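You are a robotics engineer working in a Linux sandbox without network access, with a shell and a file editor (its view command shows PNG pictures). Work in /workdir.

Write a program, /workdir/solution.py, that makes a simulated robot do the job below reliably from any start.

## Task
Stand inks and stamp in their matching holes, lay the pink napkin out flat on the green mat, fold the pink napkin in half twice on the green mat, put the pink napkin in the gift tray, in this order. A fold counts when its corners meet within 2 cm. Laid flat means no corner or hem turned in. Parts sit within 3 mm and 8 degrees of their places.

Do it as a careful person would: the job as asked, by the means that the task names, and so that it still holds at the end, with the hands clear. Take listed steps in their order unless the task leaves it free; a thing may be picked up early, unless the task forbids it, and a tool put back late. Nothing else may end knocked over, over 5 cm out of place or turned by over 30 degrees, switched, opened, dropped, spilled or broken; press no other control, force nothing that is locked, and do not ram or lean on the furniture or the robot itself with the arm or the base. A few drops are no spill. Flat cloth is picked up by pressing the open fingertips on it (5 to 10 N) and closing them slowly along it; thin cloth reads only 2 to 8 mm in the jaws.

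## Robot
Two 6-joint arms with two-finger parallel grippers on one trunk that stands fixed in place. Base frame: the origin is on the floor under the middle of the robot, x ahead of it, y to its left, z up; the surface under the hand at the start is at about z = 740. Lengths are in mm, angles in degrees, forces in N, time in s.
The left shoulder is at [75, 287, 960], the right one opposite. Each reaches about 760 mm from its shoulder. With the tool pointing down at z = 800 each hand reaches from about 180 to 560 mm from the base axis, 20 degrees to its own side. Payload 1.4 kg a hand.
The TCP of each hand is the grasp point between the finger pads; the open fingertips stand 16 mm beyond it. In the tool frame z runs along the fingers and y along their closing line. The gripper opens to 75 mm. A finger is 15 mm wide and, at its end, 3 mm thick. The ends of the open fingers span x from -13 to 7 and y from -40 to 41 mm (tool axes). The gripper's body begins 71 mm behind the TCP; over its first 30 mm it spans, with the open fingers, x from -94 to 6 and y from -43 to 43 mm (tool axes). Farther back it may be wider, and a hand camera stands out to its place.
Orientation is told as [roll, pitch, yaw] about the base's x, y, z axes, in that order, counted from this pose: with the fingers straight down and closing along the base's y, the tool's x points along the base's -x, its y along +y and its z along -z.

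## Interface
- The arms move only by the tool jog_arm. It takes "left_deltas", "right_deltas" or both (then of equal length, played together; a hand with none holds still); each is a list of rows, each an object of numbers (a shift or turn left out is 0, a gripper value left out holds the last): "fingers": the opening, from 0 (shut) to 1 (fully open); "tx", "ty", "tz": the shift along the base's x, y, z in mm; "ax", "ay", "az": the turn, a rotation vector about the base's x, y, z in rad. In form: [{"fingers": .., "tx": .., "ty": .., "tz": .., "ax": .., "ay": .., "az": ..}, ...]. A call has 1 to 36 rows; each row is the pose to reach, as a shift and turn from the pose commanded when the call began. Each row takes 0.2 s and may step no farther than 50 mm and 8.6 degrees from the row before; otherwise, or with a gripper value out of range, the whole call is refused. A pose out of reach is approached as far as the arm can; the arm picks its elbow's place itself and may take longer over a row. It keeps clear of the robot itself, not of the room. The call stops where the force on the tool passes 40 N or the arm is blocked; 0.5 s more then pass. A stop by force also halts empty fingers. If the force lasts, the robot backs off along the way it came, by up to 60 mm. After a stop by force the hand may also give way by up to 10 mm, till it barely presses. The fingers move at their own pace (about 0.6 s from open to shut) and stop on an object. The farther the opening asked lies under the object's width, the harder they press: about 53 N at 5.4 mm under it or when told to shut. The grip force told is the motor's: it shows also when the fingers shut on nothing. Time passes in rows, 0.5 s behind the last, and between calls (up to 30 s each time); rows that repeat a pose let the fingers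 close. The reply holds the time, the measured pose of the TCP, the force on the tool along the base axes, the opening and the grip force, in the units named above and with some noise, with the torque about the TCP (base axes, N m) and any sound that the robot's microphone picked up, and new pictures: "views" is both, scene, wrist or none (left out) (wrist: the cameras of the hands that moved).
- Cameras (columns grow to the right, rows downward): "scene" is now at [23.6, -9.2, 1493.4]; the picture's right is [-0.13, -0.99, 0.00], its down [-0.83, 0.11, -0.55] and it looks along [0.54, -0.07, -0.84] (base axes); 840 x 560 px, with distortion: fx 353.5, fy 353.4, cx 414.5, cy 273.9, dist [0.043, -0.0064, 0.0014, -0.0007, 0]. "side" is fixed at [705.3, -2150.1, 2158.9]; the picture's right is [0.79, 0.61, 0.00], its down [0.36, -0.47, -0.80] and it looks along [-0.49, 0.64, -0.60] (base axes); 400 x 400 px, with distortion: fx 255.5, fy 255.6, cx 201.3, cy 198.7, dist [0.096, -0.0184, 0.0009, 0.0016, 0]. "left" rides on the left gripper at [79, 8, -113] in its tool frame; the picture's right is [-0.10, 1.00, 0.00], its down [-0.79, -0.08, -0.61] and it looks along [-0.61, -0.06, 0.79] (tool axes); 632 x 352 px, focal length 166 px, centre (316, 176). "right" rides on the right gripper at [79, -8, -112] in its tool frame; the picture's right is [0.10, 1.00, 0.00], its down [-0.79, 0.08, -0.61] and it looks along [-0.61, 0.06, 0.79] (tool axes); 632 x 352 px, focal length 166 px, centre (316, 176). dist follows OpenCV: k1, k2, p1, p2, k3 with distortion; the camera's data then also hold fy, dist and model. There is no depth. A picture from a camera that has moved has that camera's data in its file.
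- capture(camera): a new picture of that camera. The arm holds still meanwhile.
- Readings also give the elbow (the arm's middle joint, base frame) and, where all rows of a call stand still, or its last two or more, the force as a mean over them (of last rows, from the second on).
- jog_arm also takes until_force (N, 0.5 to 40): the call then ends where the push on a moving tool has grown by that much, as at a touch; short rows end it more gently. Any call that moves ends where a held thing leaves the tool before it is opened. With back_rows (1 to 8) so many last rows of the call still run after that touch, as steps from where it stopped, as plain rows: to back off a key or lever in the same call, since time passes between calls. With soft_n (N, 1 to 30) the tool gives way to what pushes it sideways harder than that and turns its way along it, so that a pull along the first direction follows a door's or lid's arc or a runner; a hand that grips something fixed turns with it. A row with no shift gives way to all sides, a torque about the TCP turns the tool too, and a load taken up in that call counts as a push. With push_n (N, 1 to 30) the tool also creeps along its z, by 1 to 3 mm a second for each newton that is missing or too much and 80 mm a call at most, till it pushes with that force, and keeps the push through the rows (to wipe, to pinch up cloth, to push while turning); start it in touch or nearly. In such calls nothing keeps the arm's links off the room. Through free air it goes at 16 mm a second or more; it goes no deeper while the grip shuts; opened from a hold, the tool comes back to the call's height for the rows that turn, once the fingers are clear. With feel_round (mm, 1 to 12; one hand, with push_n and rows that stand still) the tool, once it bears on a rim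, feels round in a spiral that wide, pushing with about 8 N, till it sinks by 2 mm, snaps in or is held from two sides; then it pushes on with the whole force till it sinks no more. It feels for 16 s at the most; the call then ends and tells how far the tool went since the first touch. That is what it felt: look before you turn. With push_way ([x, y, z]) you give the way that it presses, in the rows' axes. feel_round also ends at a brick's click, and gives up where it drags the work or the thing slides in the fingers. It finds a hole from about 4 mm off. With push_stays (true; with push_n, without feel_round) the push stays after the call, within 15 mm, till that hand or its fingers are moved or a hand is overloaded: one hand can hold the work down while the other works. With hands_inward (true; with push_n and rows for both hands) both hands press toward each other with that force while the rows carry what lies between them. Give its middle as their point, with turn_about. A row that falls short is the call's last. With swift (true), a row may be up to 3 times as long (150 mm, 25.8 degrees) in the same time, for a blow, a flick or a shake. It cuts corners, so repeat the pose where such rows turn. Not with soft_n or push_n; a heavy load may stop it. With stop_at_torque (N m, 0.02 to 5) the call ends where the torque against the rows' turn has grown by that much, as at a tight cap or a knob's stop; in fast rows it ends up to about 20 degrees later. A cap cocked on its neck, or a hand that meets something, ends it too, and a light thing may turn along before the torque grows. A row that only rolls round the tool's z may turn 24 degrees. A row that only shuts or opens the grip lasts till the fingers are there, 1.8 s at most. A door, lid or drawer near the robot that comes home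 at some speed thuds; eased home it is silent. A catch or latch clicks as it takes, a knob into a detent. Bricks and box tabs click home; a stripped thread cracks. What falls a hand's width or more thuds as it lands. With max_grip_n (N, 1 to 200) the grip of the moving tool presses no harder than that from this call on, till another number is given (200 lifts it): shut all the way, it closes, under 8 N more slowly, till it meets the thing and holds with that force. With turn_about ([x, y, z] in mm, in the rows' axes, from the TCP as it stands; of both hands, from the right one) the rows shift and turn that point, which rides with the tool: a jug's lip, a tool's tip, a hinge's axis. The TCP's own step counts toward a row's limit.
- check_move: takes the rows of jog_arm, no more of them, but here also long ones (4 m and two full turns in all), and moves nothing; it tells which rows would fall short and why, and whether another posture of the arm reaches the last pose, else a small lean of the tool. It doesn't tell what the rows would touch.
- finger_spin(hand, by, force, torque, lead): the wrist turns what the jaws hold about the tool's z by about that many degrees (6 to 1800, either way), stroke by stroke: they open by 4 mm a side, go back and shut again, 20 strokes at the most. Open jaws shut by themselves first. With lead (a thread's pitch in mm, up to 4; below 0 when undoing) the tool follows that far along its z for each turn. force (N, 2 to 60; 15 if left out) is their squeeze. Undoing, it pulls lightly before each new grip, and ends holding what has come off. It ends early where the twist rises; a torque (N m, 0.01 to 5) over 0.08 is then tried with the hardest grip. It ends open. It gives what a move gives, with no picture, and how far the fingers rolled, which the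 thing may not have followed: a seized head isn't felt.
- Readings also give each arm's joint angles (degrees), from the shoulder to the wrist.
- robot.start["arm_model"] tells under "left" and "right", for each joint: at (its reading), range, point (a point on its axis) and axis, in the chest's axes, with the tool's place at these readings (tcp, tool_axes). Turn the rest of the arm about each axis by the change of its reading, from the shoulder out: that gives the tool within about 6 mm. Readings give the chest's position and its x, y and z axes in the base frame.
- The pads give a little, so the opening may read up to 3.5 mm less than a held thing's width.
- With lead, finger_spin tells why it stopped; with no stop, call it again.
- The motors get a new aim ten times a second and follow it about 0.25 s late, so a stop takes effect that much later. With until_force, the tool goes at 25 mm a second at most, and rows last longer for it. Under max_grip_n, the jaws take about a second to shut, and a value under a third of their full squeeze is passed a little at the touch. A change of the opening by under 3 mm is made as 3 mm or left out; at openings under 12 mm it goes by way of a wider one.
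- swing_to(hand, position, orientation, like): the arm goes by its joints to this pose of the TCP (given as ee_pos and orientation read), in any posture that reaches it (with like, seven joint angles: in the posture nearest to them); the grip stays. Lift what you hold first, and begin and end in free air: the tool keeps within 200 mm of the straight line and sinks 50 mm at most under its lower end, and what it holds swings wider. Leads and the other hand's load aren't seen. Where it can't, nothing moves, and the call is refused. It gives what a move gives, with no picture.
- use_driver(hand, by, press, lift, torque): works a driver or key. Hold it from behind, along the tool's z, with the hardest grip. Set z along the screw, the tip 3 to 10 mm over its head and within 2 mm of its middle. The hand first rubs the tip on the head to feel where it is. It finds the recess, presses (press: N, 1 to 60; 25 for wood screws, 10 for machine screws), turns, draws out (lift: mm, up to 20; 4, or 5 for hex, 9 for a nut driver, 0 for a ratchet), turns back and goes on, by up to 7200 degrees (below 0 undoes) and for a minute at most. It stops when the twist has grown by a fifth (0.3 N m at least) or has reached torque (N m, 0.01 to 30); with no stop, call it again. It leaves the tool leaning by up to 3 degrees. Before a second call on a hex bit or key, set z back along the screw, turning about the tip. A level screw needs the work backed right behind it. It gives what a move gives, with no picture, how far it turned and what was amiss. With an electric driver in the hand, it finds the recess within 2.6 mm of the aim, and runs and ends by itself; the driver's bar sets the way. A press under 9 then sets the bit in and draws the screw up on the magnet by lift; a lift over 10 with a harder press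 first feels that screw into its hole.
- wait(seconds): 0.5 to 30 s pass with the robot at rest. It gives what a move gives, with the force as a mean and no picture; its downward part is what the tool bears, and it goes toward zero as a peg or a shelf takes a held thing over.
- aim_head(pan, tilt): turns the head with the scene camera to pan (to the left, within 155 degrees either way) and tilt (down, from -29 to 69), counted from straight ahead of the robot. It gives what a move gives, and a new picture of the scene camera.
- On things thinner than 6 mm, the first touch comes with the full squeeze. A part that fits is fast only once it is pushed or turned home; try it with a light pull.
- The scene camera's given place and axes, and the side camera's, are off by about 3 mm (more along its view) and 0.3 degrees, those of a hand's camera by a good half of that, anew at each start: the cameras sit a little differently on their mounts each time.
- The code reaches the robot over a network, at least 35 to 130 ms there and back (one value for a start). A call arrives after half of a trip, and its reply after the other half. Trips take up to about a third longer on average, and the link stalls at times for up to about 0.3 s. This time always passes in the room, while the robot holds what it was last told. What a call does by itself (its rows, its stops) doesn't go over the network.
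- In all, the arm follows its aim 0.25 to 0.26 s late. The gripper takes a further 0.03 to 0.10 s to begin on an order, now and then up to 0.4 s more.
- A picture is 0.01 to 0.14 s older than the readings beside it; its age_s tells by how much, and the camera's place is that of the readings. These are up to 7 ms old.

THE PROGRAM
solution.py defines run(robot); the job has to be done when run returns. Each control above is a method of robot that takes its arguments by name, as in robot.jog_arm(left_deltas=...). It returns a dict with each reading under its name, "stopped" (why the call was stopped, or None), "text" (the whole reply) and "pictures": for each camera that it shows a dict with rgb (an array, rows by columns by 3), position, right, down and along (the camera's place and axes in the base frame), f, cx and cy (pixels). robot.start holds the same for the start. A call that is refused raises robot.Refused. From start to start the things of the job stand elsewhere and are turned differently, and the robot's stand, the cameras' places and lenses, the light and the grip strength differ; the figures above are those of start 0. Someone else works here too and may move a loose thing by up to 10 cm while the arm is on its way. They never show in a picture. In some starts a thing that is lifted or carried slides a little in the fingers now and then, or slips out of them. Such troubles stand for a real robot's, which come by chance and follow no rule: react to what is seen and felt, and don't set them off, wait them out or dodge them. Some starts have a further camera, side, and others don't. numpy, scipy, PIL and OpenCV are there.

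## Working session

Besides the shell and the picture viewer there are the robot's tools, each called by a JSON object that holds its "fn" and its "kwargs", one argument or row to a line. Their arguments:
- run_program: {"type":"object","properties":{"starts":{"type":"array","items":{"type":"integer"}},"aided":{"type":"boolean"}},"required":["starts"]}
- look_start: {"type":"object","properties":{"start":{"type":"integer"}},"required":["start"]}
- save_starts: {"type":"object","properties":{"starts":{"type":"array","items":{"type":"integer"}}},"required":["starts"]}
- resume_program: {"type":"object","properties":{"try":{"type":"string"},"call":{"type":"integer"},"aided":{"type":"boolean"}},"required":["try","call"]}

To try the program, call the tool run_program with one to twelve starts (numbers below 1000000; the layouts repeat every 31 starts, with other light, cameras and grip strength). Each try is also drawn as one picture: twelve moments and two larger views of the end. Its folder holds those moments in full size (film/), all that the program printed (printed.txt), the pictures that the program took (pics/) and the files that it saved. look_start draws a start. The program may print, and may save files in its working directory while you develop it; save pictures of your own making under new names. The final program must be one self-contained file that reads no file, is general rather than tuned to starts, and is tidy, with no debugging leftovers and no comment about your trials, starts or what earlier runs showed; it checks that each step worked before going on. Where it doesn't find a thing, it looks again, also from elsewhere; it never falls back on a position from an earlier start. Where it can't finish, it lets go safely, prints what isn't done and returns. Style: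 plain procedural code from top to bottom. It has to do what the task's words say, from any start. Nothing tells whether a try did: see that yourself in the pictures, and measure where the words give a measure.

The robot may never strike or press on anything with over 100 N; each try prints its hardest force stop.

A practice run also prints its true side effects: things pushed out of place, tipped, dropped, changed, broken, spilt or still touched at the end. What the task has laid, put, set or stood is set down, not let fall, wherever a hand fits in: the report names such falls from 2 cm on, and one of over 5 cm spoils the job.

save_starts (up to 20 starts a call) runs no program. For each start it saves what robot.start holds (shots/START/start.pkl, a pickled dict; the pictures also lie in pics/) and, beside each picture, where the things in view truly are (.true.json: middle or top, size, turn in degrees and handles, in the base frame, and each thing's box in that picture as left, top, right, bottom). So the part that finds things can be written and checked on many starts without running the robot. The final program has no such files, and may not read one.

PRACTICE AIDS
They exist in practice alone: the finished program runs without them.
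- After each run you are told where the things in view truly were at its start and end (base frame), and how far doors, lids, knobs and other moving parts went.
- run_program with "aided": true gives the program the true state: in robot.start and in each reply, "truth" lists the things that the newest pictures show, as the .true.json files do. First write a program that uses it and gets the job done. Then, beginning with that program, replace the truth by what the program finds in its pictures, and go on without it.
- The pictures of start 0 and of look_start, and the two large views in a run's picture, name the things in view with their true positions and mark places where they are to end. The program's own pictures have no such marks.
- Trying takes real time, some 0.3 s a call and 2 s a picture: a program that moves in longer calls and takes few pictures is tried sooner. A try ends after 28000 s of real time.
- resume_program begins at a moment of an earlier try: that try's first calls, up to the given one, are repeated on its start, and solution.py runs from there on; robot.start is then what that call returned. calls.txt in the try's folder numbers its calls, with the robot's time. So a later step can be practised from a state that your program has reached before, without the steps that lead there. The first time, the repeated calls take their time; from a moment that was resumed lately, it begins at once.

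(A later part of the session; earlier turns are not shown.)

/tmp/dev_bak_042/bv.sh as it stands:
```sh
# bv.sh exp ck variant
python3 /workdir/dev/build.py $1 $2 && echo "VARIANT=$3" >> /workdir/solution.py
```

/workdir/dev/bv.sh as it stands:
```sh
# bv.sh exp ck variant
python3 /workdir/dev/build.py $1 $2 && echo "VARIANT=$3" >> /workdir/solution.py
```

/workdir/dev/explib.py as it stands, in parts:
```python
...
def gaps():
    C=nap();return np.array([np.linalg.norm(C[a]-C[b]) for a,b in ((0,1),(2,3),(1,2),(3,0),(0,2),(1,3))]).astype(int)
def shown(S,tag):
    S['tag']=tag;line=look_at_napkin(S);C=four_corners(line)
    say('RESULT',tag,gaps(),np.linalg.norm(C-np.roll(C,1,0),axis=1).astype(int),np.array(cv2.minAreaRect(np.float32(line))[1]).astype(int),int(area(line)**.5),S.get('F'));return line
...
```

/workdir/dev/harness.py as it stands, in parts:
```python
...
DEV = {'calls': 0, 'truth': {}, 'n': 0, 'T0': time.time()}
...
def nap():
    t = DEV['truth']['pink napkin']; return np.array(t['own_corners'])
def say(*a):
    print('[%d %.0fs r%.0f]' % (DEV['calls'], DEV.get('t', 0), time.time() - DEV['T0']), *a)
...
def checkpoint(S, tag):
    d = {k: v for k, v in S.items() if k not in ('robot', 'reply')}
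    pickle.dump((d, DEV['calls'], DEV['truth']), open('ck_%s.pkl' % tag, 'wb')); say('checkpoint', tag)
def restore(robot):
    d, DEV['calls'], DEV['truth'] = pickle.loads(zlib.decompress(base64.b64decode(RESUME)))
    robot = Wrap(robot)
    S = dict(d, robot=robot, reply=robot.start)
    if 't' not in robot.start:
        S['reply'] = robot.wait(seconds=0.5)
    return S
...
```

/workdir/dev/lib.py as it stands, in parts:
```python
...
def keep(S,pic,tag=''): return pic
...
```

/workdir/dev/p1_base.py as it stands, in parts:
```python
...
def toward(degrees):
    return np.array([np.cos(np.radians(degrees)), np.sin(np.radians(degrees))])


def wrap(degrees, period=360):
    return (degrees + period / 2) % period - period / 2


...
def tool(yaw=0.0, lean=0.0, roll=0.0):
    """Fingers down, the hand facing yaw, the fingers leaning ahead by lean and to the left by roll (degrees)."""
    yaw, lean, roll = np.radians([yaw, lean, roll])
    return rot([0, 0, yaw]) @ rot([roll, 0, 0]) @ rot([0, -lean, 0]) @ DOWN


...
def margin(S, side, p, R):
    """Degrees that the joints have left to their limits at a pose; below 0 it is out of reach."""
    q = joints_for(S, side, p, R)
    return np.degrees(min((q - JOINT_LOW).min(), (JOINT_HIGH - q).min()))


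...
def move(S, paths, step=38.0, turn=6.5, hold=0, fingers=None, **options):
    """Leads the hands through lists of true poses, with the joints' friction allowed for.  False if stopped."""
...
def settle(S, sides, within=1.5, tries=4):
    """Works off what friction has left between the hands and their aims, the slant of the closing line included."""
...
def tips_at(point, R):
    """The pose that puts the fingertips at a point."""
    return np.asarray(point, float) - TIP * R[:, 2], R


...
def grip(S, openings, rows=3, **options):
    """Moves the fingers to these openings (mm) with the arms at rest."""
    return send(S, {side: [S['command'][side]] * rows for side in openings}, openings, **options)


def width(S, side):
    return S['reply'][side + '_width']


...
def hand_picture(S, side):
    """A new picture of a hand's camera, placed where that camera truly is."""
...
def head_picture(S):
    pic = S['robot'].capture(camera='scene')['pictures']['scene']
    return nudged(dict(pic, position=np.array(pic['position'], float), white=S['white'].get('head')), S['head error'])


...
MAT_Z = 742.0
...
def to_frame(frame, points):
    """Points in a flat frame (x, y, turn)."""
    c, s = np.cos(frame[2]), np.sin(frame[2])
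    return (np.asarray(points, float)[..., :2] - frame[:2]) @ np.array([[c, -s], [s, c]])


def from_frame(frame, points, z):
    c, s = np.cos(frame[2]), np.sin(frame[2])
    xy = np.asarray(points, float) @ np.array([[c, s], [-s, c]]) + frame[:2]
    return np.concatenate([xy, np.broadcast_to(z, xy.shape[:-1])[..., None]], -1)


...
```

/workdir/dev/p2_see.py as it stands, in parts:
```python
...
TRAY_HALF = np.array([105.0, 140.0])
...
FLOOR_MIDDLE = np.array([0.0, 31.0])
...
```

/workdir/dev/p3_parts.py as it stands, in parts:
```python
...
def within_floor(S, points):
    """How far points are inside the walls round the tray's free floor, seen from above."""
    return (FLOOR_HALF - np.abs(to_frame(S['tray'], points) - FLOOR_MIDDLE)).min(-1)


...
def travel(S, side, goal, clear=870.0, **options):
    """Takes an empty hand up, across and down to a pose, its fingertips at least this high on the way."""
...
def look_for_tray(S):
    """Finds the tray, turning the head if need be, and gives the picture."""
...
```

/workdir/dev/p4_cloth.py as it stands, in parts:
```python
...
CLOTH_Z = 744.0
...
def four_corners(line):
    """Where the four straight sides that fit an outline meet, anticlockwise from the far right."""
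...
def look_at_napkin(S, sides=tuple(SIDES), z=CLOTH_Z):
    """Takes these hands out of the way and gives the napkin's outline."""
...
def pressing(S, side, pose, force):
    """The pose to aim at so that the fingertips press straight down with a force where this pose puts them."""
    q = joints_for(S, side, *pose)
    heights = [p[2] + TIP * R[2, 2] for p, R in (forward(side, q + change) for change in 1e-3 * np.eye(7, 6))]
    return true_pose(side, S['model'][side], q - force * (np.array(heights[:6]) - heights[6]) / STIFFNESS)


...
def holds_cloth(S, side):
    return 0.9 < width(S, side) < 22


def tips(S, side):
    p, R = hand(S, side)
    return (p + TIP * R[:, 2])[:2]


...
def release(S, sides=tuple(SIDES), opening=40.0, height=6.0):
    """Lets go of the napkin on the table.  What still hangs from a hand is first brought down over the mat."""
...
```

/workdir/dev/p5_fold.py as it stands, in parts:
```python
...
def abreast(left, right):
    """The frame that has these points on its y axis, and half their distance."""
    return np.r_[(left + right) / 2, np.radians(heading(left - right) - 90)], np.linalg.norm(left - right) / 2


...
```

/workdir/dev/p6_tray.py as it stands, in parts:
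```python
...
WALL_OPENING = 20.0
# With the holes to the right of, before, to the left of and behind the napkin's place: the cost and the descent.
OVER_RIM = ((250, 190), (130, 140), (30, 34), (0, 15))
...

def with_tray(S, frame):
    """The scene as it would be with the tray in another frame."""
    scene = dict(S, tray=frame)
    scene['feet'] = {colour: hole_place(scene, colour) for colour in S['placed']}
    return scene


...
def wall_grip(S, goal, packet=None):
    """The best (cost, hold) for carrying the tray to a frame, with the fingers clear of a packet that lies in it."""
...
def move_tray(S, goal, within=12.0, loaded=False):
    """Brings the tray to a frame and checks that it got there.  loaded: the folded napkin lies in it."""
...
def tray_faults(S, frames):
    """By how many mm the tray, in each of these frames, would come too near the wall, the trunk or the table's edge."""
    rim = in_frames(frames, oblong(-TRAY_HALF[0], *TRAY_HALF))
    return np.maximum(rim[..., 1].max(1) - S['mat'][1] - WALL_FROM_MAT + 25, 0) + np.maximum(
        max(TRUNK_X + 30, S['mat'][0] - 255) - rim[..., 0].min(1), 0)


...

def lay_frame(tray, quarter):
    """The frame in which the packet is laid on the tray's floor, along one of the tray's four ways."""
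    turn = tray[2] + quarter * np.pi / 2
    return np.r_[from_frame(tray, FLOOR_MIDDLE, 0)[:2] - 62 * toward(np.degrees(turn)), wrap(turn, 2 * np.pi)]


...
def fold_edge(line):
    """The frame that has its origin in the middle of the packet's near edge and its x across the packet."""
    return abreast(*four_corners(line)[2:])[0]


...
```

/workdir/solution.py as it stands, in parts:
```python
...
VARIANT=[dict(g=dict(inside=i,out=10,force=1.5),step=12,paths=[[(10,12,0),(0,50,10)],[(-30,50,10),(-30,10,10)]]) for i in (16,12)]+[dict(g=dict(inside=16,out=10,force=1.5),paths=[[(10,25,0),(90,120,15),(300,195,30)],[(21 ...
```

View /tmp/a.png

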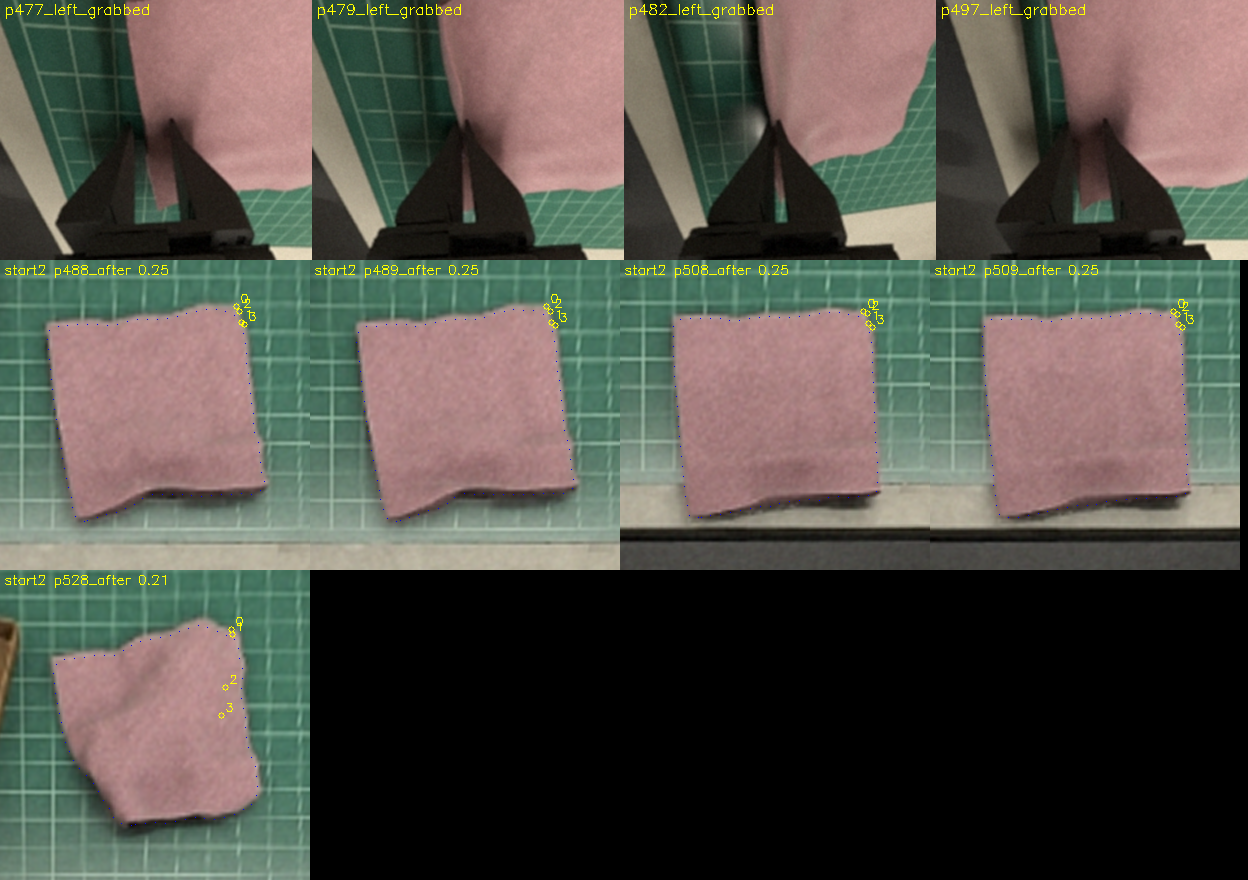

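```bash
cd /workdir; cp dev/p6_tray.py dev/old_p6.py; python3 - <<'E'
s=open('dev/p6_tray.py').read()
i=s.index('# With the holes to');j=s.index('\n\ndef with_tray')
s=s[:i]+s[j:]
s=s[:s.index('def lay_frame')]+'''def fold_edge(line, facing):
    """The frame in the middle of that side of the packet which faces this way (degrees); its x runs into the packet."""
    corners = four_corners(line)
    edge = min((abreast(a, b)[0] for a, b in zip(corners, np.roll(corners, -1, 0))),
               key=lambda frame: toward(facing) @ toward(np.degrees(frame[2])))
    ahead, aside = to_frame(edge, line).T
    return np.r_[from_frame(edge, [ahead[np.abs(aside) < 8].min(), 0], 0)[:2], edge[2]]


def towing(S, side, frame, ahead, height):
    """The pose of a hand that holds the packet's fold on a frame's x axis."""
    point, yaw = from_frame(frame, [ahead, 0], MAT_Z + height), np.degrees(frame[2]) + 90
    return max((tips_at(point, tool(yaw, lean)) for lean in range(4, 42, 2)), key=lambda pose: min(margin(S, side, *pose), 8))


def nip(S, side, edge):
    """Grips just the packet's fold: one finger rests on it, and the other one comes up to that from outside."""
    inside, opening = 15.0, 26.0
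    if not travel(S, side, towing(S, side, edge, inside - opening / 2, 50), hold=1, fingers={side: opening}):
        return False
    move(S, {side: towing(S, side, edge, inside - opening / 2, 15)}, step=15, hold=1)
    settle(S, [side], 2, 3)
    a = nap()  #DEV
    poses = [pressing(S, side, towing(S, side, edge, inside - gap / 2, 2), 1.5) for gap in np.linspace(opening, 0, 7)]
    move(S, {side: poses[0]}, step=8, hold=2)
    if not move(S, {side: poses[1:]}, hold=2, fingers={side: np.linspace(opening, 0, 7)[1:]}):
        grip(S, {side: 0})
    say('nip', side, edge * [1, 1, 57.3], width(S, side), to_frame(edge, tips(S, side)), gaps().max(), (nap() - a)[:, :2].T.tolist())  #DEV
    return move(S, {side: towing(S, side, edge, 5, 12)}, step=8, hold=1) and holds_cloth(S, side)


def turn_packet(S, edge, facing):
    """Tows the packet along the mat in a curve, till its fold faces this way."""
    F = S['F']  #DEV
    frames, turn = [edge], np.radians(wrap(facing + 180 - np.degrees(edge[2])))
    for _ in range(12):
        way = np.degrees(frames[-1][2] + turn / 24) + 180 + np.sign(turn) * F['beta']
        frames.append(frames[-1] + np.r_[toward(way) * F['radius'] * abs(turn) / 12, turn / 12])
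    frames.append(np.r_[frames[-1][:2] + 25 * toward(facing), frames[-1][2]])
    if nip(S, 'right', edge):
        move(S, {'right': [towing(S, 'right', frame, 5, 14) for frame in frames]}, step=12, turn=5, hold=2)
        say('towed to', frames[-1] * [1, 1, 57.3])  #DEV
        keep(S, head_picture(S), 'after')  #DEV
    release(S, ['right'], 24, 9)


def dock(S, edge):
    """The frame for the tray that has one of its walls just before the packet's fold."""
    options = []
    for way, half in ((0, TRAY_HALF[0]), (90, TRAY_HALF[1] - FLOOR_MIDDLE[1]), (180, TRAY_HALF[0])):
        turn = edge[2] - np.radians(way)
        frame = np.r_[from_frame(np.r_[from_frame(edge, [-half - 34, 0], 0)[:2], turn], -FLOOR_MIDDLE, 0)[:2], turn]
        cost = abs(wrap(np.degrees(turn - S['tray'][2]))) / 10 + tray_faults(S, frame[None])[0] / 2 + min(wall_grip(S, frame)[0], 60)
        options.append((cost, frame, way))
    say('dock', [(round(c), w) for c, f, w in options])  #DEV
    return min(options, key=lambda option: option[0])[1:]


def tow_into_tray(S, edge, way):
    """Draws the packet by its fold over the wall of the tray and along its floor."""
    frame = np.r_[from_frame(S['tray'], FLOOR_MIDDLE, 0)[:2], S['tray'][2] + np.radians(way)]
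    S['last'] = frame  #DEV
    if nip(S, 'left', edge):
        for k, stage in enumerate(S['F']['tow']):  #DEV
            move(S, {'left': towing(S, 'left', frame, *stage)}, step=10, hold=1)  #DEV
            say(stage, to_frame(frame, nap()).T.round().tolist(), nap()[:, 2] - 742, gaps().max())  #DEV
            keep(S, hand_picture(S, 'left'), 'grabbed')  #DEV
    release(S, ['left'], 20, 12)


def put_in_tray(S, line):
    """Turns the packet's fold to the left, brings the tray up to it and tows the packet in."""
    turn_packet(S, fold_edge(line, 190), 95)
    line = shown(S, 'after')  #DEV
    edge = fold_edge(look_at_napkin(S, z=CLOTH_Z + 6), 110)
    say('edge', edge * [1, 1, 57.3])  #DEV
    look_for_tray(S)
    frame, way = dock(S, edge)
    move_tray(S, frame, 12)
    S['way'] = way  #DEV
    checkpoint(S, 'staged')  #DEV
    tow_into_tray(S, fold_edge(look_at_napkin(S, z=CLOTH_Z + 6), 110), way)
'''
open('dev/p6_tray.py','w').write(s)
E
cat > dev/exp34.py <<'E'
def run(robot):
    S=restore(robot);S['F']=dict(dict(beta=60,radius=110,tow=((132,58),(85,58),(20,38),(-45,18),(-75,14))),**VARIANT)
    try:
        line=look_at_napkin(S,z=CLOTH_Z+6);say(gaps())
        if 'way' in S: tow_into_tray(S,fold_edge(line,110),S['way'])
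        else: put_in_tray(S,line)
        line=shown(S,'after');say(to_frame(S['last'],nap()).astype(int).tolist(),to_frame(S['last'],four_corners(line)).astype(int).tolist(),within_floor(S,line).min());checkpoint(S,'in')
    except Exception: print(traceback.format_exc())
    print(' \n'*1100)
E
sh dev/bv.sh exp34.py runs/045_start2/ck_twice.pkl '{}'; V=1 python3 dev/mock.py runs/045_start2/ck_twice.pkl runs/045_start2/p438_head_fold2.pkl | grep -v '^ *$' | cut -c1-200 | head -24
```

```text
resume at call 438
[439 0s r0] fold2 open 0.26 top 767.0 [[526, -170, 743], [516, -152, 745], [530, -166, 743], [519, -171, 743]] 
[439 0s r0] [20 12 19  7  5 19]
    right 23 [ 356. -122.  781.] [ 34.  34.  14. -45.   7.  62.] 26.0
    right 4 [ 355. -131.  745.] [ 33.  38.  17. -52.   5.  61.] 26.0
    right 2 [ 366. -117.  765.] [ 34.  35.  15. -51.   6.  62.] 26.0
    right 2 [ 358. -128.  749.] [ 33.  37.  16. -52.   5.  61.] 26.0
    right 2 [ 366. -117.  765.] [ 34.  35.  15. -51.   6.  62.] 26.0
    right 4 [ 352. -130.  729.] [ 33.  40.  17. -55.   6.  61.] 26.0
    right 8 [ 372. -122.  734.] [ 33.  42.  12. -51.   7.  63.] 1.5
[446 13s r0] nip right [ 364.2 -113.5    8.1] 1.5 [11.4 -0.6] 20 [[0.0, 0.0, 0.0, 0.0], [0.0, 0.0, 0.0, 0.0]]
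    right 3 [ 364. -124.  760.] [ 34.  36.  16. -51.   5.  61.] 1.5
    right 30 [385.  52. 747.] [ 44.  70. -45. -24.  -1. -43.] 1.5
[448 21s r0] towed to [385.5  69.6 -85. ]
    right 2 [390.  57. 762.] [ 44.  67. -43. -26.   0. -41.] 1.5
    right 3 [390.  57. 762.] [ 44.  67. -43. -26.   0. -41.] 24.0
    right 3 [392.  59. 834.] [ 44.  64. -53. -13.  -1. -42.] 24.0
    right 17 [ 280. -395. 1115.] [-26. -20.  -2. -11.   3.  -1.] 24.0
[454 28s r0] after open 0.26 top 767.0 [[526, -170, 743], [516, -152, 745], [530, -166, 743], [519, -171, 743]] 
[454 28s r0] RESULT after [20 12 19  7  5 19] [157 160 157 152] [163 159] 155 {'beta': 60, 'radius': 110, 'tow': ((132, 58), (85, 58), (20, 38), (-45, 18), (-75, 14))}
[455 28s r0] after open 0.26 top 767.0 [[526, -170, 743], [516, -152, 745], [530, -166, 743], [519, -171, 743]] 
[455 28s r0] edge [430.9 -23.8 -79.7]
[456 28s r1] dock [(8, 0), (4, 90), (34, 180)]
[457 28s r1] tray off [-24.3  73.3] 26.03460660554458
[457 28s r1] carry tray [375.4 220.7 216.4] [399.6 147.4 190.4] 1.347750414519009 (-103, -45, 90, 5)
```

```bash
cd /workdir; ls dev; ls runs | tail -5; wc -l dev/p*.py
```

```text
an1.py
an2.py
an2b.py
an3.py
an4.py
build.py
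bv.sh
exp1.py
exp10.py
exp11.py
exp12.py
exp13.py
exp14.py
exp15.py
exp16.py
exp17.py
exp18.py
exp19.py
exp2.py
exp20.py
exp21.py
exp22.py
exp23.py
exp24.py
exp25.py
exp26.py
exp27.py
exp28.py
exp29.py
exp3.py
exp30.py
exp31.py
exp32.py
exp33.py
exp34.py
exp4.py
exp5.py
exp6.py
exp7.py
exp8.py
exp9.py
explib.py
explib_old.py
fit_003_start1.pkl
fit_003_start13.pkl
g.sh
harness.py
kin.py
kin0.py
lib.py
log.sh
matfit.py
mock.py
old_p5.py
old_p6.py
p1_base.py
p2_see.py
p3_parts.py
p4_cloth.py
p5_fold.py
p6_tray.py
pk.py
rect.py
rv.sh
st.py
t1.py
t10.py
t11.py
t12.py
t13.py
t14.py
t15.py
t16.py
t17.py
t18.py
t19.py
t2.py
t3.py
t4.py
t5.py
t6.py
t7.py
t8.py
t9.py
tv.py
045_start2
046_start2
047_start2
048_start2
049_start2
  589 dev/p1_base.py
  167 dev/p2_see.py
  370 dev/p3_parts.py
  488 dev/p4_cloth.py
  101 dev/p5_fold.py
  192 dev/p6_tray.py
   18 dev/pk.py
 1925 total
```

```bash
cd /workdir; cat dev/p6_tray.py; cat dev/exp34.py
```

```text
# ---------------------------------------------------------------- moving the tray, and putting the napkin in it

# Where the tray can be held: (u, v) on a wall and the wall's way in degrees.
WALL_GRIPS = ([(u, v, way) for u in (-103, 103) for v in (-45, -15, 20, 60, 105) for way in (-90, 90)]
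              + [(u, 138, way) for u in (-60, 0, 60) for way in (0, 180)])
WALL_OPENING = 20.0


def with_tray(S, frame):
    """The scene as it would be with the tray in another frame."""
    scene = dict(S, tray=frame)
    scene['feet'] = {colour: hole_place(scene, colour) for colour in S['placed']}
    return scene


def on_wall(frame, hold, height):
    """The left hand's pose with its fingertips astride the tray's wall, at a height over the rim."""
    u, v, way, lean = hold
    return tips_at(from_frame(frame, [u, v], RIM_Z + height), tool(np.degrees(frame[2]) + way, lean))


def way_between(start, goal, count):
    return np.linspace(start, np.r_[goal[:2], start[2] + wrap(goal[2] - start[2], 2 * np.pi)], count)


def strain(S, side, pose, points):
    """The cost of a pose that is near the joints' limits or near other things."""
    spare = margin(S, side, *pose)
    if spare < 2:
        return np.inf
    gap = room(S, side, pose, points)
    return 0.6 * max(10 - spare, 0) + max(9 - gap, 0) + 20 * max(2 - gap, 0)


def wall_grip(S, goal, packet=None):
    """The best (cost, hold) for carrying the tray to a frame, with the fingers clear of a packet that lies in it."""
    points = hand_points(WALL_OPENING)
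    points, best = points[points[:, 2] < -20], (np.inf, None)
    scenes = [with_tray(S, frame) for frame in way_between(S['tray'], goal, 3)]
    for u, v, way in WALL_GRIPS:
        bias = np.hypot(u, v + 30) / 6 - 17 + abs(v + 30) / 15
        if packet is not None:
            bias += 3 * max(22 - np.linalg.norm(packet - from_frame(S['tray'], [u, v], 0)[:2], axis=1).min(), 0)
        for lean in sorted(range(-15, 42, 4), key=lambda lean: abs(lean - 5)):
            cost = bias + abs(lean - 5) / 5
            for scene in scenes:
                if cost < best[0]:
                    cost += max(strain(scene, 'left', on_wall(scene['tray'], (u, v, way, lean), z), points) for z in (-16, 40))
            best = min(best, (cost, (u, v, way, lean)), key=lambda entry: entry[0])
    return best


def carry_tray(S, goal, packet=None):
    """Lifts the tray a little by its wall and sets it down in another frame."""
    cost, hold = wall_grip(S, goal, packet)
    say('carry tray', S['tray'] * [1, 1, 57.3], goal * [1, 1, 57.3], cost, hold)  #DEV
    frames = way_between(S['tray'], goal, 6)
    if cost > 150 or not travel(S, 'left', on_wall(frames[0], hold, 15), hold=1, fingers={'left': WALL_OPENING}):
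        return
    settle(S, ['left'], 2, 3)
    move(S, {'left': on_wall(frames[0], hold, -15)}, step=10, hold=1)
    settle(S, ['left'], 2.5, 2)
    if miss(S, 'left')[2] < 6:
        grip(S, {'left': [13, 7, 0, 0]}, rows=4)
        say('wall', width(S, 'left'), miss(S, 'left'))  #DEV
        if (0.9 < width(S, 'left') < 9 and move(S, {'left': on_wall(frames[0], hold, 3)}, step=6, hold=1)
                and move(S, {'left': [on_wall(frame, hold, 3) for frame in frames[1:]]}, step=12, turn=3, hold=2)):
            settle(S, ['left'], 3, 2)
        p, R = S['aim']['left']
        move(S, {'left': (at(p, on_wall(goal, hold, -17)[0][2]), R)}, step=6, hold=2)
    let_go(S, 'left', WALL_OPENING)


def move_tray(S, goal, within=12.0, loaded=False):
    """Brings the tray to a frame and checks that it got there.  loaded: the folded napkin lies in it."""
    for count in range(5):
        pic = look_for_tray(S)
        off = S['tray'] - goal
        say('tray off', off[:2], wrap(np.degrees(off[2])))  #DEV
        if np.linalg.norm(off[:2]) < within and abs(wrap(np.degrees(off[2]))) < within / 2:
            return True
        if count < 4:
            packet = napkin_outline(pic, S['mat'], FLOOR_Z + 10) if loaded else None
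            steps = [frame for frame in way_between(S['tray'], goal, 4)[:0:-1] if wall_grip(S, frame, packet)[0] < 90]
            carry_tray(S, steps[0] if steps else goal, packet)
    return False


def tray_faults(S, frames):
    """By how many mm the tray, in each of these frames, would come too near the wall, the trunk or the table's edge."""
    rim = in_frames(frames, oblong(-TRAY_HALF[0], *TRAY_HALF))
    return np.maximum(rim[..., 1].max(1) - S['mat'][1] - WALL_FROM_MAT + 25, 0) + np.maximum(
        max(TRUNK_X + 30, S['mat'][0] - 255) - rim[..., 0].min(1), 0)


def make_room(S):
    """Moves the tray to the left where it covers so much of the mat that the napkin does not fit beside it."""
    def lack(frames):
        rim = in_frames(frames, resampled(oblong(-TRAY_HALF[0], *TRAY_HALF), 10)) - S['mat'][:2]
        return NAPKIN + 34 - MAT_SIZE[1] / 2 - np.where(np.abs(rim[..., 0]) < 190, rim[..., 1], 999).min(1)

    if lack(S['tray'][None])[0] > 8:
        changes = grid([-20, 0, 20], np.arange(10, 330, 10), np.radians(np.arange(-40, 41, 10)))
        frames = S['tray'] + changes
        costs = 2 * np.maximum(lack(frames) + 30, 0) + 5 * tray_faults(S, frames) + np.abs(changes) @ [0.1, 0.1, 12]
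        move_tray(S, min(frames[np.argsort(costs)[:12]], key=lambda frame: wall_grip(S, frame)[0] // 20), 20)


def fold_edge(line, facing):
    """The frame in the middle of that side of the packet which faces this way (degrees); its x runs into the packet."""
    corners = four_corners(line)
    edge = min((abreast(a, b)[0] for a, b in zip(corners, np.roll(corners, -1, 0))),
               key=lambda frame: toward(facing) @ toward(np.degrees(frame[2])))
    ahead, aside = to_frame(edge, line).T
    return np.r_[from_frame(edge, [ahead[np.abs(aside) < 8].min(), 0], 0)[:2], edge[2]]


def towing(S, side, frame, ahead, height):
    """The pose of a hand that holds the packet's fold on a frame's x axis."""
    point, yaw = from_frame(frame, [ahead, 0], MAT_Z + height), np.degrees(frame[2]) + 90
    return max((tips_at(point, tool(yaw, lean)) for lean in range(4, 42, 2)), key=lambda pose: min(margin(S, side, *pose), 8))


def nip(S, side, edge):
    """Grips just the packet's fold: one finger rests on it, and the other one comes up to that from outside."""
    inside, opening = 15.0, 26.0
    if not travel(S, side, towing(S, side, edge, inside - opening / 2, 50), hold=1, fingers={side: opening}):
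        return False
    move(S, {side: towing(S, side, edge, inside - opening / 2, 15)}, step=15, hold=1)
    settle(S, [side], 2, 3)
    a = nap()  #DEV
    poses = [pressing(S, side, towing(S, side, edge, inside - gap / 2, 2), 1.5) for gap in np.linspace(opening, 0, 7)]
    move(S, {side: poses[0]}, step=8, hold=2)
    if not move(S, {side: poses[1:]}, hold=2, fingers={side: np.linspace(opening, 0, 7)[1:]}):
        grip(S, {side: 0})
    say('nip', side, edge * [1, 1, 57.3], width(S, side), to_frame(edge, tips(S, side)), gaps().max(), (nap() - a)[:, :2].T.tolist())  #DEV
    return move(S, {side: towing(S, side, edge, 5, 12)}, step=8, hold=1) and holds_cloth(S, side)


def turn_packet(S, edge, facing):
    """Tows the packet along the mat in a curve, till its fold faces this way."""
    F = S['F']  #DEV
    frames, turn = [edge], np.radians(wrap(facing + 180 - np.degrees(edge[2])))
    for _ in range(12):
        way = np.degrees(frames[-1][2] + turn / 24) + 180 + np.sign(turn) * F['beta']
        frames.append(frames[-1] + np.r_[toward(way) * F['radius'] * abs(turn) / 12, turn / 12])
    frames.append(np.r_[frames[-1][:2] + 25 * toward(facing), frames[-1][2]])
    if nip(S, 'right', edge):
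        move(S, {'right': [towing(S, 'right', frame, 5, 14) for frame in frames]}, step=12, turn=5, hold=2)
        say('towed to', frames[-1] * [1, 1, 57.3])  #DEV
        keep(S, head_picture(S), 'after')  #DEV
    release(S, ['right'], 24, 9)


def dock(S, edge):
    """The frame for the tray that has one of its walls just before the packet's fold."""
    options = []
    for way, half in ((0, TRAY_HALF[0]), (90, TRAY_HALF[1] - FLOOR_MIDDLE[1]), (180, TRAY_HALF[0])):
        turn = edge[2] - np.radians(way)
        frame = np.r_[from_frame(np.r_[from_frame(edge, [-half - 34, 0], 0)[:2], turn], -FLOOR_MIDDLE, 0)[:2], turn]
        cost = abs(wrap(np.degrees(turn - S['tray'][2]))) / 10 + tray_faults(S, frame[None])[0] / 2 + min(wall_grip(S, frame)[0], 60)
        options.append((cost, frame, way))
    say('dock', [(round(c), w) for c, f, w in options])  #DEV
    return min(options, key=lambda option: option[0])[1:]


def tow_into_tray(S, edge, way):
    """Draws the packet by its fold over the wall of the tray and along its floor."""
    frame = np.r_[from_frame(S['tray'], FLOOR_MIDDLE, 0)[:2], S['tray'][2] + np.radians(way)]
    S['last'] = frame  #DEV
    if nip(S, 'left', edge):
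        for k, stage in enumerate(S['F']['tow']):  #DEV
            move(S, {'left': towing(S, 'left', frame, *stage)}, step=10, hold=1)  #DEV
            say(stage, to_frame(frame, nap()).T.round().tolist(), nap()[:, 2] - 742, gaps().max())  #DEV
            keep(S, hand_picture(S, 'left'), 'grabbed')  #DEV
    release(S, ['left'], 20, 12)


def put_in_tray(S, line):
    """Turns the packet's fold to the left, brings the tray up to it and tows the packet in."""
    turn_packet(S, fold_edge(line, 190), 95)
    line = shown(S, 'after')  #DEV
    edge = fold_edge(look_at_napkin(S, z=CLOTH_Z + 6), 110)
    say('edge', edge * [1, 1, 57.3])  #DEV
    look_for_tray(S)
    frame, way = dock(S, edge)
    move_tray(S, frame, 12)
    S['way'] = way  #DEV
    checkpoint(S, 'staged')  #DEV
    tow_into_tray(S, fold_edge(look_at_napkin(S, z=CLOTH_Z + 6), 110), way)
def run(robot):
    S=restore(robot);S['F']=dict(dict(beta=60,radius=110,tow=((132,58),(85,58),(20,38),(-45,18),(-75,14))),**VARIANT)
    try:
        line=look_at_napkin(S,z=CLOTH_Z+6);say(gaps())
        if 'way' in S: tow_into_tray(S,fold_edge(line,110),S['way'])
        else: put_in_tray(S,line)
        line=shown(S,'after');say(to_frame(S['last'],nap()).astype(int).tolist(),to_frame(S['last'],four_corners(line)).astype(int).tolist(),within_floor(S,line).min());checkpoint(S,'in')
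    except Exception: print(traceback.format_exc())
    print(' \n'*1100)
```

{"fn": "resume_program", "kwargs": {
  "try": "045_start2",
  "call": 438,
  "aided": true
}}

```text
start 2: the program ran to its end; ended at 800 s after 58 calls; force stops 0; side effects: none; picture: runs/050_start2/film.png
truly, at the start (base frame, mm): gift tray middle [388.0, 220.0, 754.0], turned -149.0 degrees; blue ink bottle middle [219.0, -226.0, 769.0], turned 35.0 degrees; red ink bottle middle [311.0, -356.0, 769.0], turned 108.0 degrees; yellow ink bottle middle [404.0, -383.0, 769.0], turned -34.0 degrees; green ink bottle middle [259.0, -396.0, 769.0], turned 0.0 degrees; snowflake stamp middle [424.0, -454.0, 767.0], turned 18.0 degrees; pink napkin middle [561.0, -326.0, 756.0], its own corners [[530.0, -233.0, 744.0], [513.0, -313.0, 741.0], [552.0, -492.0, 741.0], [644.0, -270.0, 741.0]], 32% lying open; green mat top [425.0, -100.0, 742.0], turned -90.0 degrees; gift tray top [405.0, 194.0, 746.0], turned -149.0 degrees
truly, at the end (base frame, mm): gift tray middle [376.0, 194.0, 754.0], turned -179.0 degrees; blue ink bottle middle [455.0, 301.0, 773.0], turned 152.0 degrees; red ink bottle middle [416.0, 301.0, 773.0], turned -143.0 degrees; yellow ink bottle middle [378.0, 300.0, 773.0], turned 79.0 degrees; green ink bottle middle [338.0, 299.0, 773.0], turned 120.0 degrees; snowflake stamp middle [297.0, 299.0, 771.0], turned 147.0 degrees; pink napkin middle [417.0, 81.0, 761.0], its own corners [[458.0, 51.0, 770.0], [455.0, 49.0, 769.0], [493.0, -31.0, 743.0], [491.0, -25.0, 744.0]], 24% lying open; green mat top [425.0, -100.0, 742.0], turned -90.0 degrees; gift tray top [377.0, 163.0, 746.0], turned -179.0 degrees; green album page middle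 [347.0, -615.0, 755.0], turned -87.0 degrees
r [ 3  6 92 86 93 86] [100 255 120 178] [131 240] 151 {'beta': 60, 'radius': 110, 'tow': ((132, 58), (85, 58), (20, 38), (-45, 18), (-75, 14))}
[496 800s r195] [[74, 46], [75, 42], [161, 66], [155, 65]] [[154, 86], [-99, 59], [-39, -45], [134, -11]] -53.27665753050496
[496 800s r195] checkpoint in
```

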